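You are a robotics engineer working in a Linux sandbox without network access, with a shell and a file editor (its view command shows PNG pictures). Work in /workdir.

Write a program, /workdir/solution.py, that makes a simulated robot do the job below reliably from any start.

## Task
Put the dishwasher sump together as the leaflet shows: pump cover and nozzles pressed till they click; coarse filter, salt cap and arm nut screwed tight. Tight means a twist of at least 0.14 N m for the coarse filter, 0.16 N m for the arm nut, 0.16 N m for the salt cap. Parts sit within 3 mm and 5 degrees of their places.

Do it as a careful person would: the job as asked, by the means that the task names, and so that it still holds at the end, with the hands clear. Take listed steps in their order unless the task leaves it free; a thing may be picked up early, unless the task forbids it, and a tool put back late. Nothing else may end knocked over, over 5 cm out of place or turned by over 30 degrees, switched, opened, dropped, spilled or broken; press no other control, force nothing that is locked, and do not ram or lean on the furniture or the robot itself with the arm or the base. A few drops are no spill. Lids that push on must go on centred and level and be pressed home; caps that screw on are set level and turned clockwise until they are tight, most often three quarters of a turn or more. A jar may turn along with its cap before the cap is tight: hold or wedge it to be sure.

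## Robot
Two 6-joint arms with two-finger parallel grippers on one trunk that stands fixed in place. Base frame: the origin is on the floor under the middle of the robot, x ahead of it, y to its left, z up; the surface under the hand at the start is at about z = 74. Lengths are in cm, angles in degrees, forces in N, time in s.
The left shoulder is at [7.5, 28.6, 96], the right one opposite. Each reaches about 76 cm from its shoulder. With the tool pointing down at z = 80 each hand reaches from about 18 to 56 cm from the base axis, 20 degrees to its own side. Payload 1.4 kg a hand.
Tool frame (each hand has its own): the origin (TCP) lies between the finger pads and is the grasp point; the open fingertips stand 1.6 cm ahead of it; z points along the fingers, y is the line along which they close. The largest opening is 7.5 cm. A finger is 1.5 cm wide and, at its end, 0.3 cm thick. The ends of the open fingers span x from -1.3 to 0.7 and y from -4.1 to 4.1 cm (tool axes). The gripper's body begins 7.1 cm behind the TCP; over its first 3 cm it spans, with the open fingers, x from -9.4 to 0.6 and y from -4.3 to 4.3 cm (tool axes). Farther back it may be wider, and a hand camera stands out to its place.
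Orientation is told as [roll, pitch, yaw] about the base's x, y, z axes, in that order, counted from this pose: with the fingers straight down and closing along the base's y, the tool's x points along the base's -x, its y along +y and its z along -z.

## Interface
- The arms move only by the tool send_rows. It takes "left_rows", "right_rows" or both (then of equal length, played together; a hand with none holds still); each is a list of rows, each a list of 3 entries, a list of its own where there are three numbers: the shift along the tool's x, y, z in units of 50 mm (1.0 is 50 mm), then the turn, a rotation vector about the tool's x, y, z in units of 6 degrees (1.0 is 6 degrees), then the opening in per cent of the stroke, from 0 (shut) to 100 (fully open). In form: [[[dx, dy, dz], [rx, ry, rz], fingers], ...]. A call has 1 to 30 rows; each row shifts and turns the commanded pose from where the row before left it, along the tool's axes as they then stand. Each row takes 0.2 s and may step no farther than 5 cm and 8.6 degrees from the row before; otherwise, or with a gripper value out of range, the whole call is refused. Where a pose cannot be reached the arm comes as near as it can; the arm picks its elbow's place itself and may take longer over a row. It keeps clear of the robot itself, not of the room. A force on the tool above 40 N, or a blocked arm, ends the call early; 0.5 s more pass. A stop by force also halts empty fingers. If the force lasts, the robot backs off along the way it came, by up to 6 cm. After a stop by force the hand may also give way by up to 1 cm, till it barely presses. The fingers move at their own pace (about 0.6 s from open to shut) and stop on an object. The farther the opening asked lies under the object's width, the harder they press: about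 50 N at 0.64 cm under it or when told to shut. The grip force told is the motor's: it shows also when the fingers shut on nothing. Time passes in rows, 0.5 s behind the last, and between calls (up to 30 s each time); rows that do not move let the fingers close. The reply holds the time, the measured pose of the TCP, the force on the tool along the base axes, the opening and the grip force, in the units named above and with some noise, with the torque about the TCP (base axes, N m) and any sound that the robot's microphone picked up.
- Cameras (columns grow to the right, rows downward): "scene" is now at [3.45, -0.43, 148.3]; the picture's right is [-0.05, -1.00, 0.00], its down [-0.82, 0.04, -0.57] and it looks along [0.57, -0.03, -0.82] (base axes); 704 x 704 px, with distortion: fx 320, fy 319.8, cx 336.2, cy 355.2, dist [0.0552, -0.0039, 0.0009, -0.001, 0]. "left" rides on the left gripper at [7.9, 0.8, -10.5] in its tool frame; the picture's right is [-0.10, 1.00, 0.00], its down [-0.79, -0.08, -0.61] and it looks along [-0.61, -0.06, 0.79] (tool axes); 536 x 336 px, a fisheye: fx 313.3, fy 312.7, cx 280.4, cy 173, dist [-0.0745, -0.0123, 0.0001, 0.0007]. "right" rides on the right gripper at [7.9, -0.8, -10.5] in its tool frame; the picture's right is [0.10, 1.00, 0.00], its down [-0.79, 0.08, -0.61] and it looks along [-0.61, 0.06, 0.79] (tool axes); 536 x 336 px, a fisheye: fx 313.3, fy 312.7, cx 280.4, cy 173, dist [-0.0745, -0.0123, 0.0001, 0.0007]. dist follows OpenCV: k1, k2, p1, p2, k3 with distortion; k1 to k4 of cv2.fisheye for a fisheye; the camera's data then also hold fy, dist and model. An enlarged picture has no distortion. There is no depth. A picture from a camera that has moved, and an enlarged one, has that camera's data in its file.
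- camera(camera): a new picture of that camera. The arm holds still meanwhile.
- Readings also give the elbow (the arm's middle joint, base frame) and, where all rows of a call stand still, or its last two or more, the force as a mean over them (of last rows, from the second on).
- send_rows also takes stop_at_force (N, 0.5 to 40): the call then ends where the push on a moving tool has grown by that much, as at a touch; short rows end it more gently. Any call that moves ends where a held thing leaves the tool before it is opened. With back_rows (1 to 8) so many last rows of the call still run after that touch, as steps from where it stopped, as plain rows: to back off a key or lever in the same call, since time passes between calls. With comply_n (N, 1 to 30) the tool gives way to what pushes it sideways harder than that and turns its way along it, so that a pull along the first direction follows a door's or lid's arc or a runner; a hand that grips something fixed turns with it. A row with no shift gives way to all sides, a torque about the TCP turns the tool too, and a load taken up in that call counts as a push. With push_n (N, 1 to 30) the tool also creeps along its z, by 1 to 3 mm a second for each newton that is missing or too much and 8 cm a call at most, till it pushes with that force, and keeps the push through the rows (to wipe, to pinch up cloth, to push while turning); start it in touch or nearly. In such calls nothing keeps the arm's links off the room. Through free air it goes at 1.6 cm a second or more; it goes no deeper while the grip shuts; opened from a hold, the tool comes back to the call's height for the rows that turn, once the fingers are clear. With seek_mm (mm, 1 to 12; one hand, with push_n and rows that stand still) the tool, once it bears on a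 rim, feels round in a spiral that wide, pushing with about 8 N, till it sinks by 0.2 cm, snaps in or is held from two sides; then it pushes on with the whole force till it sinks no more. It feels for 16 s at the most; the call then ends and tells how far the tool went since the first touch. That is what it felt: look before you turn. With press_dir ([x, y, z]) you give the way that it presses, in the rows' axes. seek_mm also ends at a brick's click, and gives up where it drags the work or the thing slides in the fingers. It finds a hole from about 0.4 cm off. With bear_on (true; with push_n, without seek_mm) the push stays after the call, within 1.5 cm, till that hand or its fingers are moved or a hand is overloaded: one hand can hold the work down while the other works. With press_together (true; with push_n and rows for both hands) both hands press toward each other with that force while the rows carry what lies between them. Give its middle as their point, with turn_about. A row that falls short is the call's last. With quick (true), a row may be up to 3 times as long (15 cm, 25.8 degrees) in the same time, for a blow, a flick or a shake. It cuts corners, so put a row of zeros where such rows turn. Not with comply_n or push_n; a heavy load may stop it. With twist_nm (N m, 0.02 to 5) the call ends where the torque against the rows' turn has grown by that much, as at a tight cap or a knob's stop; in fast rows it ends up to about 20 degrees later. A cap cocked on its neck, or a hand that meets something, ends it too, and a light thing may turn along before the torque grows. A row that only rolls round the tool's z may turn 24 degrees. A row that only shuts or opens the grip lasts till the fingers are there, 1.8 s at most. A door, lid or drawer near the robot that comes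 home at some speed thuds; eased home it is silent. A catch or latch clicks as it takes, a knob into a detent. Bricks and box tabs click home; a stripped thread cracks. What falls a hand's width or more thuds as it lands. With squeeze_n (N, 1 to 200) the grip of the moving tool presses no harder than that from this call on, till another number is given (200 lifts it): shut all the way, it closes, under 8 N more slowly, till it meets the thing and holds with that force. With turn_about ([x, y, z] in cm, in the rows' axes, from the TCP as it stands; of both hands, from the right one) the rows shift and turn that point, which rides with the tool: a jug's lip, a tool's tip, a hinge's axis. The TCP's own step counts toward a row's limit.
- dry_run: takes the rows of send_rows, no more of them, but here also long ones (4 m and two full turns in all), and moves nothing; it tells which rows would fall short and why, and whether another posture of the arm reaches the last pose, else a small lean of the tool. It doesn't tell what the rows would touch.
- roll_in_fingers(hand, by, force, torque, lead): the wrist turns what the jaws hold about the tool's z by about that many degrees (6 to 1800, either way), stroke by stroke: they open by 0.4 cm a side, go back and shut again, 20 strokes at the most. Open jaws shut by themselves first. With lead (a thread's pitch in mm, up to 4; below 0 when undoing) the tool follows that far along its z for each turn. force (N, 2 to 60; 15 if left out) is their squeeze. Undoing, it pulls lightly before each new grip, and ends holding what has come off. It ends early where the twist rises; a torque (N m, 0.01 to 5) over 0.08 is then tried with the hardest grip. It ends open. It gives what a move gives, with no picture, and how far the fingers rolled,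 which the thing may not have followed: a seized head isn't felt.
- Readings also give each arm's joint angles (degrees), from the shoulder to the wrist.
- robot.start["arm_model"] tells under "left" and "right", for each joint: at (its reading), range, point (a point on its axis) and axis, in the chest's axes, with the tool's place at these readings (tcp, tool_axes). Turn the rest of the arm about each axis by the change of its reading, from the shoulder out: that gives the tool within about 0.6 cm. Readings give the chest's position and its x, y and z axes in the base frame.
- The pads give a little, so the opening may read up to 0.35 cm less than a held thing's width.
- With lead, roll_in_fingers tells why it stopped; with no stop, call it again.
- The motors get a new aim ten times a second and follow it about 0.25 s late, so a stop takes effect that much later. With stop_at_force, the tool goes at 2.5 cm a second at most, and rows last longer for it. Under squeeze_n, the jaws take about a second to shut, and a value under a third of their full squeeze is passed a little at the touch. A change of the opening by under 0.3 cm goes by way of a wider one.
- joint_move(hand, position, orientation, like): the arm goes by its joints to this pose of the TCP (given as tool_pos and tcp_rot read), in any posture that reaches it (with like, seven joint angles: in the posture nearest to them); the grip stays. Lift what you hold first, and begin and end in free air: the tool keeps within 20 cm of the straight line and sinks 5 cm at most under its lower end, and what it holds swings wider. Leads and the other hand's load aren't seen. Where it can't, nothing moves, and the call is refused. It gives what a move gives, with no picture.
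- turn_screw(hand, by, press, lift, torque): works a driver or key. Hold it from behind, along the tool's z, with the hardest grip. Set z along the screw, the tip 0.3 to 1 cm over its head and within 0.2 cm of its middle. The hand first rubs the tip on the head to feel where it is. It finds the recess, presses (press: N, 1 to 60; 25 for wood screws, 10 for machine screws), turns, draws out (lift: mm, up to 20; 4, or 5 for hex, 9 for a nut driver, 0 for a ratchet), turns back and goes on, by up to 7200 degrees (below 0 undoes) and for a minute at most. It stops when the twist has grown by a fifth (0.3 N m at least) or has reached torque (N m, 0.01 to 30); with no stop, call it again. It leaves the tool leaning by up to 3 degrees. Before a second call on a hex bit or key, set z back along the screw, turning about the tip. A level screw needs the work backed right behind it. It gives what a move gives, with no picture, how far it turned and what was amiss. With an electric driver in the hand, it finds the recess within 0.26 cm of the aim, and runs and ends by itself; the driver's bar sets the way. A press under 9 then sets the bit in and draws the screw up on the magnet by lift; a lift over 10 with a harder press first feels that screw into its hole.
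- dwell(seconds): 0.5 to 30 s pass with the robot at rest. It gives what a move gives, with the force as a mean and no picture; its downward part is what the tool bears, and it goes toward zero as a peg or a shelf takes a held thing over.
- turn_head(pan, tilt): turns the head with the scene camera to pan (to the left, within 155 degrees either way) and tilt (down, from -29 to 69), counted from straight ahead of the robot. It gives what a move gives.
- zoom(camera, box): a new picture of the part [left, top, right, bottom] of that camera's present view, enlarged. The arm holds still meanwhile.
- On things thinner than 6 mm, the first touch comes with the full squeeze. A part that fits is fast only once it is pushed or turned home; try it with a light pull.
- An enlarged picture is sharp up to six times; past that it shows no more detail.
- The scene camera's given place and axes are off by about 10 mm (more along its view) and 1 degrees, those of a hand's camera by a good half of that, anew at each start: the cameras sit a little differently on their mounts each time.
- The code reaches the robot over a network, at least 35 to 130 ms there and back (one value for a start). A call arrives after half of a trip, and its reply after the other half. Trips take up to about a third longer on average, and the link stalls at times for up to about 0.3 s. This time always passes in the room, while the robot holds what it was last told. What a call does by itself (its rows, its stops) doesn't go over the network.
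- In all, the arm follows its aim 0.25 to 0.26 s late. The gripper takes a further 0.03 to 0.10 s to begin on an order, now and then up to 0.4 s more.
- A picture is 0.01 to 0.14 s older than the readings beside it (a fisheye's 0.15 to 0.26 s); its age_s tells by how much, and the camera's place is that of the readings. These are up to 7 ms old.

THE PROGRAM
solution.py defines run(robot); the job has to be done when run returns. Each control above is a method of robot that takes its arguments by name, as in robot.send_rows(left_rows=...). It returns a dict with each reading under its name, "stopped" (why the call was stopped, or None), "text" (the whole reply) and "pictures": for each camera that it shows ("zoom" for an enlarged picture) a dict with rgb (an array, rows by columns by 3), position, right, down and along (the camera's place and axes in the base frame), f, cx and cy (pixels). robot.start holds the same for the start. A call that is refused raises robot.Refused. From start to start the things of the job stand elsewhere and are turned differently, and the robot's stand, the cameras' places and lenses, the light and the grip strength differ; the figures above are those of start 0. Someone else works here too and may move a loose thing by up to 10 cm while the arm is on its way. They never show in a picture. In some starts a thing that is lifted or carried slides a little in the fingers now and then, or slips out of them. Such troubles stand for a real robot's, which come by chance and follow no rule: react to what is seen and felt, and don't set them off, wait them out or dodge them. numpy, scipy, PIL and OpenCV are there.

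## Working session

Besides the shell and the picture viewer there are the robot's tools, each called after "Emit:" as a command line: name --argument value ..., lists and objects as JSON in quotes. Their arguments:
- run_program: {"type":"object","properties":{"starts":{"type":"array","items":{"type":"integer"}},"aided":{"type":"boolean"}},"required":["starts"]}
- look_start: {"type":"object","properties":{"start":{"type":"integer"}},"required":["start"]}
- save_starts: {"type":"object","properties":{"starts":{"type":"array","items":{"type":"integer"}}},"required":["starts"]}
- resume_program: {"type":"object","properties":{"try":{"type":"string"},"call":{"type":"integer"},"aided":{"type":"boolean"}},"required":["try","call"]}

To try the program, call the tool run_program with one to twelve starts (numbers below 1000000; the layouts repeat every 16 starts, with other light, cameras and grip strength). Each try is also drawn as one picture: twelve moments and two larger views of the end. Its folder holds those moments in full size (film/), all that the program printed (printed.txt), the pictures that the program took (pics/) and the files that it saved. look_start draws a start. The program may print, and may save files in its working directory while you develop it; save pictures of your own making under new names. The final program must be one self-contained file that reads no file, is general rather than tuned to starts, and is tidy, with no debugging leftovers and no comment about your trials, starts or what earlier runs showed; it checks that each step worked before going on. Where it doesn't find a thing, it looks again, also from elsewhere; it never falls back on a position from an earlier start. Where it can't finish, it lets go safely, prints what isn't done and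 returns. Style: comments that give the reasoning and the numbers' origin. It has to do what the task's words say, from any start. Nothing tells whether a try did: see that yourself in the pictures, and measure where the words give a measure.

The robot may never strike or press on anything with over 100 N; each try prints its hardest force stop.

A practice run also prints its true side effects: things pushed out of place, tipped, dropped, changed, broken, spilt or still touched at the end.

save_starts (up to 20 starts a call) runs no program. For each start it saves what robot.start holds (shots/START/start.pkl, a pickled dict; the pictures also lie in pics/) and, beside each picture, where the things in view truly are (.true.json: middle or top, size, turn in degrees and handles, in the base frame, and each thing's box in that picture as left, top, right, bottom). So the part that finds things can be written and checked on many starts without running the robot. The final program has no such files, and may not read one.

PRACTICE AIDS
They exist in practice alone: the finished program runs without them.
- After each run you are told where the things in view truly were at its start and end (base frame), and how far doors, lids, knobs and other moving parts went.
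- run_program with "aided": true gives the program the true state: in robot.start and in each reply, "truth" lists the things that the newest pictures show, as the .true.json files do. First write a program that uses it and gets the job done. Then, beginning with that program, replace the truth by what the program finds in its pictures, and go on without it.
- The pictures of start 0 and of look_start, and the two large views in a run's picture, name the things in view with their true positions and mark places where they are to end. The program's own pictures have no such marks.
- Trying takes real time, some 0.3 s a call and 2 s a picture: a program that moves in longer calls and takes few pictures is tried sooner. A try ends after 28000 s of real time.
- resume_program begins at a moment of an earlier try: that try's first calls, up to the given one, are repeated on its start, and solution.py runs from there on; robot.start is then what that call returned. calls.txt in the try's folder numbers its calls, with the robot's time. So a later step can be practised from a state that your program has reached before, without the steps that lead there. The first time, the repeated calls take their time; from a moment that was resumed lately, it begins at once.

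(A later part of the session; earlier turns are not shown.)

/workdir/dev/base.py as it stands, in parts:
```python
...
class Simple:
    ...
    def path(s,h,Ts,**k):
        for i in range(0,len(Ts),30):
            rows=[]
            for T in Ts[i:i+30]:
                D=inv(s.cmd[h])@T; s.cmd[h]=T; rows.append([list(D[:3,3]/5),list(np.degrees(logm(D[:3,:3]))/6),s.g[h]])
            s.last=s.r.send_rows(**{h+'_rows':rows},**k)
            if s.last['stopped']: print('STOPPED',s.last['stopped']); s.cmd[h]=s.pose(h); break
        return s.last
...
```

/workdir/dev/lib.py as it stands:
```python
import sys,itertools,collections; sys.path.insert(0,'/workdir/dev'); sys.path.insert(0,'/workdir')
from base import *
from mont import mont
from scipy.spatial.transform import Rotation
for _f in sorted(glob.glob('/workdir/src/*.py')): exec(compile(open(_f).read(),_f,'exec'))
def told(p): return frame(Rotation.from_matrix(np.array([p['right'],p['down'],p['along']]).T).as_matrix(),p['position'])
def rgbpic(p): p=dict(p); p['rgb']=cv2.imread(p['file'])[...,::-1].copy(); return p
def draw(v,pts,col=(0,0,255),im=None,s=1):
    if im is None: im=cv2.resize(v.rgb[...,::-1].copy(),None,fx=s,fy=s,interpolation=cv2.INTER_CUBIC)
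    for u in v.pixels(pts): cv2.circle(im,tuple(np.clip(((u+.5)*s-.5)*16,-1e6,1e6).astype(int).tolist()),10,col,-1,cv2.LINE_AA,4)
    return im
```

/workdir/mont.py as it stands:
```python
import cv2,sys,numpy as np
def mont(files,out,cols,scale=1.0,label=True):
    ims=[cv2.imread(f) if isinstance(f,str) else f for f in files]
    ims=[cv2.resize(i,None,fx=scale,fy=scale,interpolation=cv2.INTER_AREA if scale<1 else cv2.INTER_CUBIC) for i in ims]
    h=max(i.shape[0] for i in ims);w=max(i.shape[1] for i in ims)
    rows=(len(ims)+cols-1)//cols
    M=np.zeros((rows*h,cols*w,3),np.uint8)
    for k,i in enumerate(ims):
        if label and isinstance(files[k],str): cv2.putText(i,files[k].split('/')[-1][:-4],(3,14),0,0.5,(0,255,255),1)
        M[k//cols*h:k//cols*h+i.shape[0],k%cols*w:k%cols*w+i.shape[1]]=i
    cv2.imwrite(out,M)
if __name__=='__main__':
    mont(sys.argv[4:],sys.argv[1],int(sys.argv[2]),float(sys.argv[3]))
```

Emit:
run_program --starts '[0,1,2,3,4,5,6,7,8,9,10,11]' --aided true

```text
start 0: the program ran to its end; ended at 6 s after 9 calls; force stops 0; side effects: none; picture: runs/009_start0/film.png
truly, at the start (base frame, cm): pump impeller middle [50.5, -33.1, 76.3], turned -122.0 degrees; valve ball middle [42.4, -45.9, 76.0], turned -32.0 degrees; flat sieve middle [38.6, 21.3, 76.0], turned -75.0 degrees; fine filter middle [61.1, 14.2, 77.0], turned -69.0 degrees; thrust ring middle [47.6, -37.7, 75.7], turned -122.0 degrees; nozzle arm middle [61.9, -36.5, 75.0], turned -97.0 degrees; pump cover middle [54.2, 32.6, 75.5], turned -100.0 degrees; coarse filter middle [69.3, 22.9, 77.6], turned -91.0 degrees; arm nut middle [44.9, -42.1, 76.0], turned -122.0 degrees; yellow nozzle middle [39.8, -37.8, 75.6], turned -122.0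 degrees; green nozzle middle [45.2, -29.4, 75.6], turned -122.0 degrees; green nozzle middle [37.2, -42.0, 75.6], turned -122.0 degrees; yellow nozzle middle [42.5, -33.6, 75.6], turned -122.0 degrees; salt cap middle [69.5, -41.3, 74.9], turned -96.0 degrees; sieve rest middle [38.3, 22.5, 74.7], turned -75.0 degrees; peg board middle [44.6, -37.8, 74.9], turned -122.0 degrees
truly, at the end (base frame, cm): pump impeller middle [50.5, -33.1, 76.3], turned -122.0 degrees; valve ball middle [42.4, -45.9, 76.0], turned -32.0 degrees; flat sieve middle [38.6, 21.3, 76.0], turned -75.0 degrees; fine filter middle [61.1, 14.2, 77.0], turned -69.0 degrees; thrust ring middle [47.6, -37.7, 75.7], turned -122.0 degrees; nozzle arm middle [61.9, -36.5, 75.0], turned -97.0 degrees; pump cover middle [54.2, 32.6, 75.5], turned -100.0 degrees; coarse filter middle [69.3, 22.9, 77.6], turned -91.0 degrees; arm nut middle [44.9, -42.1, 76.0], turned -122.0 degrees; yellow nozzle middle [39.8, -37.8, 75.6], turned -122.0 degrees; green nozzle middle [45.2, -29.4, 75.6], turned -122.0 degrees; green nozzle middle [37.2, -42.0, 75.6], turned -122.0 degrees; yellow nozzle middle [42.5, -33.6, 75.6], turned -122.0 degrees; salt cap middle [69.5, -41.3, 74.9], turned -96.0 degrees; marker ball middle [42.0, 55.0, 76.5], turned -90.0 degrees; brass thumb nut middle [44.5, 49.5, 75.7], turned -90.0 degrees
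dict_keys(['stopped', 'text', 'time_s', 'left_tool_pos', 'left_tcp_rot', 'left_ft_force', 'left_ft_torque', 'left_gripper_width', 'left_finger_force', 'left_joint angles', 'left_elbow', 'right_tool_pos', 'right_tcp_rot', 'right_ft_force', 'right_ft_torque', 'right_gripper_width', 'right_finger_force', 'right_joint angles', 'right_elbow', 'chest position', 'chest axes', 'head pan, tilt', 'truth', 'pictures']) dict_keys([])
10.744686365127563

start 1: the program ran to its end; ended at 5 s after 9 calls; force stops 0; side effects: none; picture: runs/009_start1/film.png
truly, at the start (base frame, cm): pump impeller middle [38.2, -27.7, 76.3], turned -54.0 degrees; valve ball middle [47.1, -40.0, 76.0], turned 36.0 degrees; flat sieve middle [39.1, 18.4, 76.0], turned -80.0 degrees; fine filter middle [56.9, 11.4, 77.0], turned -103.0 degrees; thrust ring middle [41.3, -32.1, 75.7], turned -54.0 degrees; nozzle arm middle [60.3, -36.1, 75.0], turned -68.0 degrees; pump cover middle [60.2, 35.3, 75.5], turned -88.0 degrees; coarse filter middle [56.9, 19.6, 77.6], turned -60.0 degrees; arm nut middle [44.4, -36.3, 76.0], turned -54.0 degrees; yellow nozzle middle [38.6, -39.4, 75.6], turned -54.0 degrees; green nozzle middle [32.7, -31.3, 75.6], turned -54.0 degrees; green nozzle middle [41.5, -43.4, 75.6], turned -54.0 degrees; yellow nozzle middle [35.7, -35.3, 75.6], turned -54.0 degrees; salt cap middle [69.7, -50.4, 74.9], turned -90.0 degrees; peg board middle [40.4, -35.0, 74.9], turned -54.0 degrees; brass thumb nut middle [44.5, 49.5, 75.7], turned -90.0 degrees
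truly, at the end (base frame, cm): pump impeller middle [38.2, -27.7, 76.3], turned -54.0 degrees; valve ball middle [47.1, -40.0, 76.0], turned 36.0 degrees; flat sieve middle [39.1, 18.4, 76.0], turned -80.0 degrees; fine filter middle [56.9, 11.4, 77.0], turned -103.0 degrees; thrust ring middle [41.3, -32.1, 75.7], turned -54.0 degrees; nozzle arm middle [60.3, -36.1, 75.0], turned -68.0 degrees; pump cover middle [60.2, 35.3, 75.5], turned -88.0 degrees; coarse filter middle [56.9, 19.6, 77.6], turned -60.0 degrees; arm nut middle [44.4, -36.3, 76.0], turned -54.0 degrees; yellow nozzle middle [38.6, -39.4, 75.6], turned -54.0 degrees; green nozzle middle [32.7, -31.3, 75.6], turned -54.0 degrees; green nozzle middle [41.5, -43.4, 75.6], turned -54.0 degrees; yellow nozzle middle [35.7, -35.3, 75.6], turned -54.0 degrees; salt cap middle [69.7, -50.4, 74.9], turned -90.0 degrees; peg board middle [40.4, -35.0, 74.9], turned -54.0 degrees; marker ball middle [42.0, 55.0, 76.5], turned -90.0 degrees
dict_keys(['stopped', 'text', 'time_s', 'left_tool_pos', 'left_tcp_rot', 'left_ft_force', 'left_ft_torque', 'left_gripper_width', 'left_finger_force', 'left_joint angles', 'left_elbow', 'right_tool_pos', 'right_tcp_rot', 'right_ft_force', 'right_ft_torque', 'right_gripper_width', 'right_finger_force', 'right_joint angles', 'right_elbow', 'chest position', 'chest axes', 'head pan, tilt', 'truth', 'pictures']) dict_keys([])
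9.64985728263855

start 2: the program ran to its end; ended at 6 s after 9 calls; force stops 0; side effects: none; picture: runs/009_start2/film.png
truly, at the start (base frame, cm): pump impeller middle [43.2, -28.7, 76.3], turned -79.0 degrees; valve ball middle [46.2, -43.6, 76.0], turned 11.0 degrees; flat sieve middle [38.2, 21.5, 76.0], turned -74.0 degrees; fine filter middle [59.8, 13.2, 77.0], turned -102.0 degrees; thrust ring middle [44.2, -34.0, 75.7], turned -79.0 degrees; nozzle arm middle [62.8, -28.2, 75.0], turned -83.0 degrees; pump cover middle [65.8, 32.4, 75.5], turned -64.0 degrees; coarse filter middle [54.9, 24.0, 77.6], turned -107.0 degrees; arm nut middle [45.3, -39.1, 76.0], turned -79.0 degrees; yellow nozzle middle [38.7, -39.5, 75.6], turned -79.0 degrees; green nozzle middle [36.7, -29.7, 75.6], turned -79.0 degrees; green nozzle middle [39.7, -44.4, 75.6], turned -79.0 degrees; yellow nozzle middle [37.7, -34.6, 75.6], turned -79.0 degrees; salt cap middle [63.0, -54.1, 74.9], turned -65.0 degrees; peg board middle [42.1, -36.2, 74.9], turned -79.0 degrees; sieve rest middle [37.9, 22.7, 74.7], turned -74.0 degrees
truly, at the end (base frame, cm): pump impeller middle [43.2, -28.7, 76.3], turned -79.0 degrees; valve ball middle [46.2, -43.6, 76.0], turned 11.0 degrees; flat sieve middle [38.2, 21.5, 76.0], turned -74.0 degrees; fine filter middle [59.8, 13.2, 77.0], turned -102.0 degrees; thrust ring middle [44.2, -34.0, 75.7], turned -79.0 degrees; nozzle arm middle [62.8, -28.2, 75.0], turned -83.0 degrees; pump cover middle [65.8, 32.4, 75.5], turned -64.0 degrees; coarse filter middle [54.9, 24.0, 77.6], turned -107.0 degrees; arm nut middle [45.3, -39.1, 76.0], turned -79.0 degrees; yellow nozzle middle [38.7, -39.5, 75.6],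 turned -79.0 degrees; green nozzle middle [36.7, -29.7, 75.6], turned -79.0 degrees; green nozzle middle [39.7, -44.4, 75.6], turned -79.0 degrees; yellow nozzle middle [37.7, -34.6, 75.6], turned -79.0 degrees; salt cap middle [63.0, -54.1, 74.9], turned -65.0 degrees; marker ball middle [42.0, 55.0, 76.5], turned -90.0 degrees; peg board middle [42.1, -36.2, 74.9], turned -79.0 degrees
dict_keys(['stopped', 'text', 'time_s', 'left_tool_pos', 'left_tcp_rot', 'left_ft_force', 'left_ft_torque', 'left_gripper_width', 'left_finger_force', 'left_joint angles', 'left_elbow', 'right_tool_pos', 'right_tcp_rot', 'right_ft_force', 'right_ft_torque', 'right_gripper_width', 'right_finger_force', 'right_joint angles', 'right_elbow', 'chest position', 'chest axes', 'head pan, tilt', 'truth', 'pictures']) dict_keys([])
10.728626251220703

start 3: the program ran to its end; ended at 5 s after 9 calls; force stops 0; side effects: none; picture: runs/009_start3/film.png
truly, at the start (base frame, cm): pump impeller middle [38.3, -30.4, 76.3], turned -84.0 degrees; valve ball middle [39.8, -45.5, 76.0], turned 6.0 degrees; flat sieve middle [38.2, 20.3, 76.0], turned -104.0 degrees; fine filter middle [60.7, 15.3, 77.0], turned -93.0 degrees; thrust ring middle [38.8, -35.8, 75.7], turned -84.0 degrees; nozzle arm middle [64.8, -34.7, 75.0], turned -86.0 degrees; pump cover middle [73.0, 21.4, 75.5], turned -105.0 degrees; coarse filter middle [56.6, 23.4, 77.6], turned -72.0 degrees; arm nut middle [39.3, -40.9, 76.0], turned -84.0 degrees; yellow nozzle middle [32.8, -40.7, 75.6], turned -84.0 degrees; green nozzle middle [31.8, -30.7, 75.6], turned -84.0 degrees; green nozzle middle [33.3, -45.7, 75.6], turned -84.0 degrees; yellow nozzle middle [32.3, -35.7, 75.6], turned -84.0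 degrees; salt cap middle [66.6, -51.8, 74.9], turned -72.0 degrees; sieve rest middle [38.5, 21.5, 74.7], turned -104.0 degrees; peg board middle [36.5, -37.8, 74.9], turned -84.0 degrees
truly, at the end (base frame, cm): pump impeller middle [38.3, -30.4, 76.3], turned -84.0 degrees; valve ball middle [39.8, -45.5, 76.0], turned 6.0 degrees; flat sieve middle [38.2, 20.3, 76.0], turned -104.0 degrees; fine filter middle [60.7, 15.3, 77.0], turned -93.0 degrees; thrust ring middle [38.8, -35.8, 75.7], turned -84.0 degrees; nozzle arm middle [64.8, -34.7, 75.0], turned -86.0 degrees; pump cover middle [73.0, 21.4, 75.5], turned -105.0 degrees; coarse filter middle [56.6, 23.4, 77.6], turned -72.0 degrees; arm nut middle [39.3, -40.9, 76.0], turned -84.0 degrees; yellow nozzle middle [32.8, -40.7, 75.6], turned -84.0 degrees; green nozzle middle [31.8, -30.7, 75.6], turned -84.0 degrees; green nozzle middle [33.3, -45.7, 75.6], turned -84.0 degrees; yellow nozzle middle [32.3, -35.7, 75.6], turned -84.0 degrees; salt cap middle [66.6, -51.8, 74.9], turned -72.0 degrees; peg board middle [36.5, -37.8, 74.9], turned -84.0 degrees; marker ball middle [42.0, 55.0, 76.5], turned -90.0 degrees
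dict_keys(['stopped', 'text', 'time_s', 'left_tool_pos', 'left_tcp_rot', 'left_ft_force', 'left_ft_torque', 'left_gripper_width', 'left_finger_force', 'left_joint angles', 'left_elbow', 'right_tool_pos', 'right_tcp_rot', 'right_ft_force', 'right_ft_torque', 'right_gripper_width', 'right_finger_force', 'right_joint angles', 'right_elbow', 'chest position', 'chest axes', 'head pan, tilt', 'truth', 'pictures']) dict_keys([])
8.887563467025757

start 4: the program ran to its end; ended at 7 s after 9 calls; force stops 0; side effects: none; picture: runs/009_start4/film.png
truly, at the start (base frame, cm): pump impeller middle [42.5, -31.7, 76.3], turned -90.0 degrees; valve ball middle [42.4, -46.9, 76.0], turned 0.0 degrees; flat sieve middle [37.3, 24.5, 76.0], turned -101.0 degrees; fine filter middle [61.3, 12.1, 77.0], turned -90.0 degrees; thrust ring middle [42.5, -37.1, 75.7], turned -90.0 degrees; nozzle arm middle [60.9, -32.0, 75.0], turned -118.0 degrees; pump cover middle [58.4, 25.0, 75.5], turned -103.0 degrees; coarse filter middle [50.7, 13.7, 77.6], turned -110.0 degrees; arm nut middle [42.4, -42.3, 76.0], turned -90.0 degrees; yellow nozzle middle [35.9, -41.3, 75.6], turned -90.0 degrees; green nozzle middle [36.0, -31.3, 75.6], turned -90.0 degrees; green nozzle middle [35.9, -46.3, 75.6], turned -90.0 degrees; yellow nozzle middle [36.0, -36.3, 75.6], turned -90.0 degrees; salt cap middle [67.2, -49.1, 74.9], turned -68.0 degrees; peg board middle [39.9, -38.9, 74.9], turned -90.0 degrees; sieve rest middle [37.6, 25.7, 74.7], turned -101.0 degrees
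truly, at the end (base frame, cm): pump impeller middle [42.5, -31.7, 76.3], turned -90.0 degrees; valve ball middle [42.4, -46.9, 76.0], turned 0.0 degrees; flat sieve middle [37.3, 24.5, 76.0], turned -101.0 degrees; fine filter middle [61.3, 12.1, 77.0], turned -90.0 degrees; thrust ring middle [42.5, -37.1, 75.7], turned -90.0 degrees; nozzle arm middle [60.9, -32.0, 75.0], turned -118.0 degrees; pump cover middle [58.4, 25.0, 75.5], turned -103.0 degrees; coarse filter middle [50.7, 13.7, 77.6], turned -110.0 degrees; arm nut middle [42.4, -42.3, 76.0], turned -90.0 degrees; yellow nozzle middle [35.9, -41.3, 75.6], turned -90.0 degrees; green nozzle middle [36.0, -31.3, 75.6], turned -90.0 degrees; green nozzle middle [35.9, -46.3, 75.6], turned -90.0 degrees; yellow nozzle middle [36.0, -36.3, 75.6], turned -90.0 degrees; salt cap middle [67.2, -49.1, 74.9], turned -68.0 degrees; peg board middle [39.9, -38.9, 74.9], turned -90.0 degrees; marker ball middle [42.0, 55.0, 76.5], turned -90.0 degrees
dict_keys(['stopped', 'text', 'time_s', 'left_tool_pos', 'left_tcp_rot', 'left_ft_force', 'left_ft_torque', 'left_gripper_width', 'left_finger_force', 'left_joint angles', 'left_elbow', 'right_tool_pos', 'right_tcp_rot', 'right_ft_force', 'right_ft_torque', 'right_gripper_width', 'right_finger_force', 'right_joint angles', 'right_elbow', 'chest position', 'chest axes', 'head pan, tilt', 'truth', 'pictures']) dict_keys([])
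10.6796875

start 5: the program ran to its end; ended at 6 s after 9 calls; force stops 0; side effects: none; picture: runs/009_start5/film.png
truly, at the start (base frame, cm): pump impeller middle [42.2, -33.9, 76.3], turned -57.0 degrees; valve ball middle [50.5, -46.6, 76.0], turned 33.0 degrees; flat sieve middle [39.5, 25.2, 76.0], turned -58.0 degrees; fine filter middle [56.8, 11.6, 77.0], turned -102.0 degrees; thrust ring middle [45.2, -38.4, 75.7], turned -57.0 degrees; nozzle arm middle [59.9, -36.6, 75.0], turned -92.0 degrees; pump cover middle [74.9, 29.5, 75.5], turned -105.0 degrees; coarse filter middle [70.5, 15.8, 77.6], turned -114.0 degrees; arm nut middle [48.0, -42.8, 76.0], turned -57.0 degrees; yellow nozzle middle [42.0, -45.5, 75.6], turned -57.0 degrees; green nozzle middle [36.6, -37.1, 75.6], turned -57.0 degrees; green nozzle middle [44.8, -49.7, 75.6], turned -57.0 degrees; yellow nozzle middle [39.3, -41.3, 75.6], turned -57.0 degrees; salt cap middle [67.5, -49.0, 74.9], turned -124.0 degrees; sieve rest middle [38.8, 26.2, 74.7], turned -58.0 degrees; peg board middle [44.0, -41.3, 74.9], turned -57.0 degrees
truly, at the end (base frame, cm): pump impeller middle [42.2, -33.9, 76.3], turned -57.0 degrees; valve ball middle [50.5, -46.6, 76.0], turned 33.0 degrees; flat sieve middle [39.5, 25.2, 76.0], turned -58.0 degrees; fine filter middle [56.8, 11.6, 77.0], turned -102.0 degrees; thrust ring middle [45.2, -38.4, 75.7], turned -57.0 degrees; nozzle arm middle [59.9, -36.6, 75.0], turned -92.0 degrees; pump cover middle [74.9, 29.5, 75.5], turned -105.0 degrees; coarse filter middle [70.5, 15.8, 77.6], turned -114.0 degrees; arm nut middle [48.0, -42.8, 76.0], turned -57.0 degrees; yellow nozzle middle [42.0, -45.5, 75.6], turned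 -57.0 degrees; green nozzle middle [36.6, -37.1, 75.6], turned -57.0 degrees; green nozzle middle [44.8, -49.7, 75.6], turned -57.0 degrees; yellow nozzle middle [39.3, -41.3, 75.6], turned -57.0 degrees; salt cap middle [67.5, -49.0, 74.9], turned -124.0 degrees; marker ball middle [42.0, 55.0, 76.5], turned -90.0 degrees; brass thumb nut middle [44.5, 49.5, 75.7], turned -90.0 degrees
dict_keys(['stopped', 'text', 'time_s', 'left_tool_pos', 'left_tcp_rot', 'left_ft_force', 'left_ft_torque', 'left_gripper_width', 'left_finger_force', 'left_joint angles', 'left_elbow', 'right_tool_pos', 'right_tcp_rot', 'right_ft_force', 'right_ft_torque', 'right_gripper_width', 'right_finger_force', 'right_joint angles', 'right_elbow', 'chest position', 'chest axes', 'head pan, tilt', 'truth', 'pictures']) dict_keys([])
8.877951860427856

start 6: the program ran to its end; ended at 6 s after 9 calls; force stops 0; side effects: none; picture: runs/009_start6/film.png
truly, at the start (base frame, cm): pump impeller middle [40.8, -30.0, 76.3], turned -92.0 degrees; valve ball middle [40.2, -45.2, 76.0], turned -2.0 degrees; flat sieve middle [34.9, 10.5, 76.0], turned -107.0 degrees; fine filter middle [61.8, 12.8, 77.0], turned -58.0 degrees; thrust ring middle [40.6, -35.4, 75.7], turned -92.0 degrees; nozzle arm middle [56.3, -35.6, 75.0], turned -123.0 degrees; pump cover middle [59.2, 21.7, 75.5], turned -86.0 degrees; coarse filter middle [51.2, 19.1, 77.6], turned -51.0 degrees; arm nut middle [40.4, -40.6, 76.0], turned -92.0 degrees; yellow nozzle middle [33.9, -39.4, 75.6], turned -92.0 degrees; green nozzle middle [34.3, -29.4, 75.6], turned -92.0 degrees; green nozzle middle [33.7, -44.4, 75.6], turned -92.0 degrees; yellow nozzle middle [34.1, -34.4, 75.6], turned -92.0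 degrees; salt cap middle [63.5, -54.0, 74.9], turned -82.0 degrees; sieve rest middle [35.2, 11.7, 74.7], turned -107.0 degrees; peg board middle [38.0, -37.1, 74.9], turned -92.0 degrees
truly, at the end (base frame, cm): pump impeller middle [40.8, -30.0, 76.3], turned -92.0 degrees; valve ball middle [40.2, -45.2, 76.0], turned -2.0 degrees; flat sieve middle [34.9, 10.5, 76.0], turned -107.0 degrees; fine filter middle [61.8, 12.8, 77.0], turned -58.0 degrees; thrust ring middle [40.6, -35.4, 75.7], turned -92.0 degrees; nozzle arm middle [56.3, -35.6, 75.0], turned -123.0 degrees; pump cover middle [59.2, 21.7, 75.5], turned -86.0 degrees; coarse filter middle [51.2, 19.1, 77.6], turned -51.0 degrees; arm nut middle [40.4, -40.6, 76.0], turned -92.0 degrees; yellow nozzle middle [33.9, -39.4, 75.6], turned -92.0 degrees; green nozzle middle [34.3, -29.4, 75.6], turned -92.0 degrees; green nozzle middle [33.7, -44.4, 75.6], turned -92.0 degrees; yellow nozzle middle [34.1, -34.4, 75.6], turned -92.0 degrees; salt cap middle [63.5, -54.0, 74.9], turned -82.0 degrees; peg board middle [38.0, -37.1, 74.9], turned -92.0 degrees; marker ball middle [42.0, 55.0, 76.5], turned -90.0 degrees
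dict_keys(['stopped', 'text', 'time_s', 'left_tool_pos', 'left_tcp_rot', 'left_ft_force', 'left_ft_torque', 'left_gripper_width', 'left_finger_force', 'left_joint angles', 'left_elbow', 'right_tool_pos', 'right_tcp_rot', 'right_ft_force', 'right_ft_torque', 'right_gripper_width', 'right_finger_force', 'right_joint angles', 'right_elbow', 'chest position', 'chest axes', 'head pan, tilt', 'truth', 'pictures']) dict_keys([])
11.01530933380127

start 7: the program ran to its end; ended at 6 s after 9 calls; force stops 0; side effects: none; picture: runs/009_start7/film.png
truly, at the start (base frame, cm): pump impeller middle [44.4, -32.5, 76.3], turned -101.0 degrees; valve ball middle [41.5, -47.5, 76.0], turned -11.0 degrees; flat sieve middle [41.9, 24.2, 76.0], turned -98.0 degrees; fine filter middle [64.7, 9.9, 77.0], turned -61.0 degrees; thrust ring middle [43.4, -37.8, 75.7], turned -101.0 degrees; nozzle arm middle [62.3, -32.5, 75.0], turned -98.0 degrees; pump cover middle [59.8, 31.8, 75.5], turned -108.0 degrees; coarse filter middle [56.4, 23.1, 77.6], turned -126.0 degrees; arm nut middle [42.4, -42.9, 76.0], turned -101.0 degrees; yellow nozzle middle [36.2, -40.8, 75.6], turned -101.0 degrees; green nozzle middle [38.1, -31.0, 75.6], turned -101.0 degrees; green nozzle middle [35.2, -45.7, 75.6], turned -101.0 degrees; yellow nozzle middle [37.1, -35.9, 75.6], turned -101.0 degrees; salt cap middle [65.0, -50.3, 74.9], turned -100.0 degrees; peg board middle [40.6, -39.1, 74.9], turned -101.0 degrees; sieve rest middle [42.0, 25.5, 74.7], turned -98.0 degrees
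truly, at the end (base frame, cm): pump impeller middle [44.4, -32.5, 76.3], turned -101.0 degrees; valve ball middle [41.5, -47.5, 76.0], turned -11.0 degrees; flat sieve middle [41.9, 24.2, 76.0], turned -98.0 degrees; fine filter middle [64.7, 9.9, 77.0], turned -61.0 degrees; thrust ring middle [43.4, -37.8, 75.7], turned -101.0 degrees; nozzle arm middle [62.3, -32.5, 75.0], turned -98.0 degrees; pump cover middle [59.8, 31.8, 75.5], turned -108.0 degrees; coarse filter middle [56.4, 23.1, 77.6], turned -126.0 degrees; arm nut middle [42.4, -42.9, 76.0], turned -101.0 degrees; yellow nozzle middle [36.2, -40.8, 75.6], turned -101.0 degrees; green nozzle middle [38.1, -31.0, 75.6], turned -101.0 degrees; green nozzle middle [35.2, -45.7, 75.6], turned -101.0 degrees; yellow nozzle middle [37.1, -35.9, 75.6], turned -101.0 degrees; salt cap middle [65.0, -50.3, 74.9], turned -100.0 degrees; marker ball middle [42.0, 55.0, 76.5], turned -90.0 degrees; peg board middle [40.6, -39.1, 74.9], turned -101.0 degrees
dict_keys(['stopped', 'text', 'time_s', 'left_tool_pos', 'left_tcp_rot', 'left_ft_force', 'left_ft_torque', 'left_gripper_width', 'left_finger_force', 'left_joint angles', 'left_elbow', 'right_tool_pos', 'right_tcp_rot', 'right_ft_force', 'right_ft_torque', 'right_gripper_width', 'right_finger_force', 'right_joint angles', 'right_elbow', 'chest position', 'chest axes', 'head pan, tilt', 'truth', 'pictures']) dict_keys([])
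9.196897268295288

start 8: the program ran to its end; ended at 6 s after 9 calls; force stops 0; side effects: none; picture: runs/009_start8/film.png
truly, at the start (base frame, cm): pump impeller middle [43.5, -35.0, 76.3], turned -122.0 degrees; valve ball middle [35.4, -47.9, 76.0], turned -32.0 degrees; flat sieve middle [44.6, 19.8, 76.0], turned -88.0 degrees; fine filter middle [66.8, 13.3, 77.0], turned -110.0 degrees; thrust ring middle [40.6, -39.6, 75.7], turned -122.0 degrees; nozzle arm middle [60.9, -25.6, 75.0], turned -91.0 degrees; pump cover middle [73.4, 22.7, 75.5], turned -81.0 degrees; coarse filter middle [57.3, 14.9, 77.6], turned -124.0 degrees; arm nut middle [37.8, -44.0, 76.0], turned -122.0 degrees; yellow nozzle middle [32.8, -39.7, 75.6], turned -122.0 degrees; green nozzle middle [38.2, -31.3, 75.6], turned -122.0 degrees; green nozzle middle [30.1, -44.0, 75.6], turned -122.0 degrees; yellow nozzle middle [35.5, -35.5, 75.6], turned -122.0 degrees; salt cap middle [69.7, -44.6, 74.9], turned -62.0 degrees; sieve rest middle [44.6, 21.1, 74.7], turned -88.0 degrees; peg board middle [37.5, -39.8, 74.9], turned -122.0 degrees
truly, at the end (base frame, cm): pump impeller middle [43.5, -35.0, 76.3], turned -122.0 degrees; valve ball middle [35.4, -47.9, 76.0], turned -32.0 degrees; flat sieve middle [44.6, 19.8, 76.0], turned -88.0 degrees; fine filter middle [66.8, 13.3, 77.0], turned -110.0 degrees; thrust ring middle [40.6, -39.6, 75.7], turned -122.0 degrees; nozzle arm middle [60.9, -25.6, 75.0], turned -91.0 degrees; pump cover middle [73.4, 22.7, 75.5], turned -81.0 degrees; coarse filter middle [57.3, 14.9, 77.6], turned -124.0 degrees; arm nut middle [37.8, -44.0, 76.0], turned -122.0 degrees; yellow nozzle middle [32.8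, -39.7, 75.6], turned -122.0 degrees; green nozzle middle [38.2, -31.3, 75.6], turned -122.0 degrees; green nozzle middle [30.1, -44.0, 75.6], turned -122.0 degrees; yellow nozzle middle [35.5, -35.5, 75.6], turned -122.0 degrees; salt cap middle [69.7, -44.6, 74.9], turned -62.0 degrees; peg board middle [37.5, -39.8, 74.9], turned -122.0 degrees; marker ball middle [42.0, 55.0, 76.5], turned -90.0 degrees
dict_keys(['stopped', 'text', 'time_s', 'left_tool_pos', 'left_tcp_rot', 'left_ft_force', 'left_ft_torque', 'left_gripper_width', 'left_finger_force', 'left_joint angles', 'left_elbow', 'right_tool_pos', 'right_tcp_rot', 'right_ft_force', 'right_ft_torque', 'right_gripper_width', 'right_finger_force', 'right_joint angles', 'right_elbow', 'chest position', 'chest axes', 'head pan, tilt', 'truth', 'pictures']) dict_keys([])
8.117403984069824

start 9: the program ran to its end; ended at 6 s after 9 calls; force stops 0; side effects: none; picture: runs/009_start9/film.png
truly, at the start (base frame, cm): pump impeller middle [43.4, -33.8, 76.3], turned -108.0 degrees; valve ball middle [38.7, -48.3, 76.0], turned -18.0 degrees; flat sieve middle [39.1, 24.9, 76.0], turned -97.0 degrees; fine filter middle [63.0, 12.4, 77.0], turned -118.0 degrees; thrust ring middle [41.7, -39.0, 75.7], turned -108.0 degrees; nozzle arm middle [61.6, -36.0, 75.0], turned -82.0 degrees; pump cover middle [68.2, 34.1, 75.5], turned -80.0 degrees; coarse filter middle [58.5, 22.8, 77.6], turned -81.0 degrees; arm nut middle [40.1, -43.9, 76.0], turned -108.0 degrees; yellow nozzle middle [34.2, -41.1, 75.6], turned -108.0 degrees; green nozzle middle [37.3, -31.6, 75.6], turned -108.0 degrees; green nozzle middle [32.7, -45.8, 75.6], turned -108.0 degrees; yellow nozzle middle [35.7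, -36.3, 75.6], turned -108.0 degrees; salt cap middle [68.6, -50.9, 74.9], turned -79.0 degrees; peg board middle [38.8, -39.9, 74.9], turned -108.0 degrees; sieve rest middle [39.3, 26.1, 74.7], turned -97.0 degrees
truly, at the end (base frame, cm): pump impeller middle [43.4, -33.8, 76.3], turned -108.0 degrees; valve ball middle [38.7, -48.3, 76.0], turned -18.0 degrees; flat sieve middle [39.1, 24.9, 76.0], turned -97.0 degrees; fine filter middle [63.0, 12.4, 77.0], turned -118.0 degrees; thrust ring middle [41.7, -39.0, 75.7], turned -108.0 degrees; nozzle arm middle [61.6, -36.0, 75.0], turned -82.0 degrees; pump cover middle [68.2, 34.1, 75.5], turned -80.0 degrees; coarse filter middle [58.5, 22.8, 77.6], turned -81.0 degrees; arm nut middle [40.1, -43.9, 76.0], turned -108.0 degrees; yellow nozzle middle [34.2, -41.1, 75.6], turned -108.0 degrees; green nozzle middle [37.3, -31.6, 75.6], turned -108.0 degrees; green nozzle middle [32.7, -45.8, 75.6], turned -108.0 degrees; yellow nozzle middle [35.7, -36.3, 75.6], turned -108.0 degrees; salt cap middle [68.6, -50.9, 74.9], turned -79.0 degrees; peg board middle [38.8, -39.9, 74.9], turned -108.0 degrees; marker ball middle [42.0, 55.0, 76.5], turned -90.0 degrees
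dict_keys(['stopped', 'text', 'time_s', 'left_tool_pos', 'left_tcp_rot', 'left_ft_force', 'left_ft_torque', 'left_gripper_width', 'left_finger_force', 'left_joint angles', 'left_elbow', 'right_tool_pos', 'right_tcp_rot', 'right_ft_force', 'right_ft_torque', 'right_gripper_width', 'right_finger_force', 'right_joint angles', 'right_elbow', 'chest position', 'chest axes', 'head pan, tilt', 'truth', 'pictures']) dict_keys([])
11.150766134262085

start 10: the program ran to its end; ended at 7 s after 9 calls; force stops 0; side effects: none; picture: runs/009_start10/film.png
truly, at the start (base frame, cm): pump impeller middle [41.2, -30.1, 76.3], turned -82.0 degrees; valve ball middle [43.3, -45.1, 76.0], turned 8.0 degrees; flat sieve middle [38.2, 23.4, 76.0], turned -59.0 degrees; fine filter middle [64.0, 10.0, 77.0], turned -84.0 degrees; thrust ring middle [41.9, -35.4, 75.7], turned -82.0 degrees; nozzle arm middle [57.4, -34.9, 75.0], turned -91.0 degrees; pump cover middle [62.3, 31.1, 75.5], turned -85.0 degrees; coarse filter middle [65.1, 17.9, 77.6], turned -104.0 degrees; arm nut middle [42.7, -40.6, 76.0], turned -82.0 degrees; yellow nozzle middle [36.1, -40.6, 75.6], turned -82.0 degrees; green nozzle middle [34.7, -30.7, 75.6], turned -82.0 degrees; green nozzle middle [36.8, -45.5, 75.6], turned -82.0 degrees; yellow nozzle middle [35.4, -35.6, 75.6], turned -82.0 degrees; salt cap middle [72.6, -47.6, 74.9], turned -106.0 degrees; sieve rest middle [37.5, 24.5, 74.7], turned -59.0 degrees; peg board middle [39.7, -37.5, 74.9], turned -82.0 degrees
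truly, at the end (base frame, cm): pump impeller middle [41.2, -30.1, 76.3], turned -82.0 degrees; valve ball middle [43.3, -45.1, 76.0], turned 8.0 degrees; flat sieve middle [38.2, 23.4, 76.0], turned -59.0 degrees; fine filter middle [64.0, 10.0, 77.0], turned -84.0 degrees; thrust ring middle [41.9, -35.4, 75.7], turned -82.0 degrees; nozzle arm middle [57.4, -34.9, 75.0], turned -91.0 degrees; pump cover middle [62.3, 31.1, 75.5], turned -85.0 degrees; coarse filter middle [65.1, 17.9, 77.6], turned -104.0 degrees; arm nut middle [42.7, -40.6, 76.0], turned -82.0 degrees; yellow nozzle middle [36.1, -40.6, 75.6], turned -82.0 degrees; green nozzle middle [34.7, -30.7, 75.6], turned -82.0 degrees; green nozzle middle [36.8, -45.5, 75.6], turned -82.0 degrees; yellow nozzle middle [35.4, -35.6, 75.6], turned -82.0 degrees; salt cap middle [72.6, -47.6, 74.9], turned -106.0 degrees; peg board middle [39.7, -37.5, 74.9], turned -82.0 degrees; marker ball middle [42.0, 55.0, 76.5], turned -90.0 degrees
dict_keys(['stopped', 'text', 'time_s', 'left_tool_pos', 'left_tcp_rot', 'left_ft_force', 'left_ft_torque', 'left_gripper_width', 'left_finger_force', 'left_joint angles', 'left_elbow', 'right_tool_pos', 'right_tcp_rot', 'right_ft_force', 'right_ft_torque', 'right_gripper_width', 'right_finger_force', 'right_joint angles', 'right_elbow', 'chest position', 'chest axes', 'head pan, tilt', 'truth', 'pictures']) dict_keys([])
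11.592582702636719

start 11: the program ran to its end; ended at 5 s after 9 calls; force stops 0; side effects: none; picture: runs/009_start11/film.png
truly, at the start (base frame, cm): pump impeller middle [35.2, -29.8, 76.3], turned -53.0 degrees; valve ball middle [44.4, -42.0, 76.0], turned 37.0 degrees; flat sieve middle [42.5, 22.0, 76.0], turned -120.0 degrees; fine filter middle [62.1, 9.1, 77.0], turned -93.0 degrees; thrust ring middle [38.5, -34.1, 75.7], turned -53.0 degrees; nozzle arm middle [62.2, -35.5, 75.0], turned -103.0 degrees; pump cover middle [60.6, 28.2, 75.5], turned -62.0 degrees; coarse filter middle [69.1, 23.8, 77.6], turned -105.0 degrees; arm nut middle [41.6, -38.3, 76.0], turned -53.0 degrees; yellow nozzle middle [35.9, -41.5, 75.6], turned -53.0 degrees; green nozzle middle [29.9, -33.5, 75.6], turned -53.0 degrees; green nozzle middle [38.9, -45.5, 75.6], turned -53.0 degrees; yellow nozzle middle [32.9, -37.5, 75.6], turned -53.0 degrees; salt cap middle [51.8, -53.7, 74.9], turned -94.0 degrees; peg board middle [37.6, -37.1, 74.9], turned -53.0 degrees; sieve rest middle [43.1, 23.1, 74.7], turned -120.0 degrees
truly, at the end (base frame, cm): pump impeller middle [35.2, -29.8, 76.3], turned -53.0 degrees; valve ball middle [44.4, -42.0, 76.0], turned 37.0 degrees; flat sieve middle [42.5, 22.0, 76.0], turned -120.0 degrees; fine filter middle [62.1, 9.1, 77.0], turned -93.0 degrees; thrust ring middle [38.5, -34.1, 75.7], turned -53.0 degrees; nozzle arm middle [62.2, -35.5, 75.0], turned -103.0 degrees; pump cover middle [60.6, 28.2, 75.5], turned -62.0 degrees; coarse filter middle [69.1, 23.8, 77.6], turned -105.0 degrees; arm nut middle [41.6, -38.3, 76.0], turned -53.0 degrees; yellow nozzle middle [35.9, -41.5, 75.6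], turned -53.0 degrees; green nozzle middle [29.9, -33.5, 75.6], turned -53.0 degrees; green nozzle middle [38.9, -45.5, 75.6], turned -53.0 degrees; yellow nozzle middle [32.9, -37.5, 75.6], turned -53.0 degrees; salt cap middle [51.8, -53.7, 74.9], turned -94.0 degrees; peg board middle [37.6, -37.1, 74.9], turned -53.0 degrees; marker ball middle [42.0, 55.0, 76.5], turned -90.0 degrees
dict_keys(['stopped', 'text', 'time_s', 'left_tool_pos', 'left_tcp_rot', 'left_ft_force', 'left_ft_torque', 'left_gripper_width', 'left_finger_force', 'left_joint angles', 'left_elbow', 'right_tool_pos', 'right_tcp_rot', 'right_ft_force', 'right_ft_torque', 'right_gripper_width', 'right_finger_force', 'right_joint angles', 'right_elbow', 'chest position', 'chest axes', 'head pan, tilt', 'truth', 'pictures']) dict_keys([])
7.548519849777222
```

```bash
cd /workdir; stat -c '%n %w %y' runs/009_start*/log.pkl | awk '{print $1,$3,$6}' | cut -c1-70
```

```text
runs/009_start0/log.pkl 13:47:17.157012729 13:47:27.905012246
runs/009_start1/log.pkl 13:47:42.645011584 13:47:52.297011151
runs/009_start10/log.pkl 13:47:18.805012655 13:47:30.397012134
runs/009_start11/log.pkl 13:48:13.901010180 13:48:21.449009841
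runs/009_start2/log.pkl 13:47:44.629011495 13:47:55.357011013
runs/009_start3/log.pkl 13:47:17.357012720 13:47:26.245012321
runs/009_start4/log.pkl 13:47:42.961011570 13:47:53.641011090
runs/009_start5/log.pkl 13:48:12.509010243 13:48:21.385009844
runs/009_start6/log.pkl 13:47:46.549011409 13:47:57.565010914
runs/009_start7/log.pkl 13:48:12.273010253 13:48:21.473009840
runs/009_start8/log.pkl 13:48:10.373010339 13:48:18.493009974
runs/009_start9/log.pkl 13:47:18.025012690 13:47:29.177012189
```

```bash
cd /workdir && ls runs/009_start0/pics/*.png; python3 - <<'E'
import sys; sys.path.insert(0,'/workdir/dev')
from lib import *
A=[];B=[]
for i in range(12):
    f=sorted(glob.glob(f'runs/009_start{i}/pics/*zoom.png'))
    A.append(cv2.resize(cv2.imread(f[4])[380:680,50:650],None,fx=.64,fy=.64,interpolation=cv2.INTER_AREA)); B.append(cv2.resize(cv2.imread(f[3])[190:510,30:670],None,fx=.6,fy=.6,interpolation=cv2.INTER_AREA))
mont(A+B,'tmp/a.png',4)
E
```

```text
runs/009_start0/pics/000_left.png
runs/009_start0/pics/000_right.png
runs/009_start0/pics/000_scene.png
runs/009_start0/pics/005_scene.png
runs/009_start0/pics/006_zoom.png
runs/009_start0/pics/007_zoom.png
runs/009_start0/pics/008_zoom.png
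runs/009_start0/pics/009_zoom.png
runs/009_start0/pics/010_zoom.png
```

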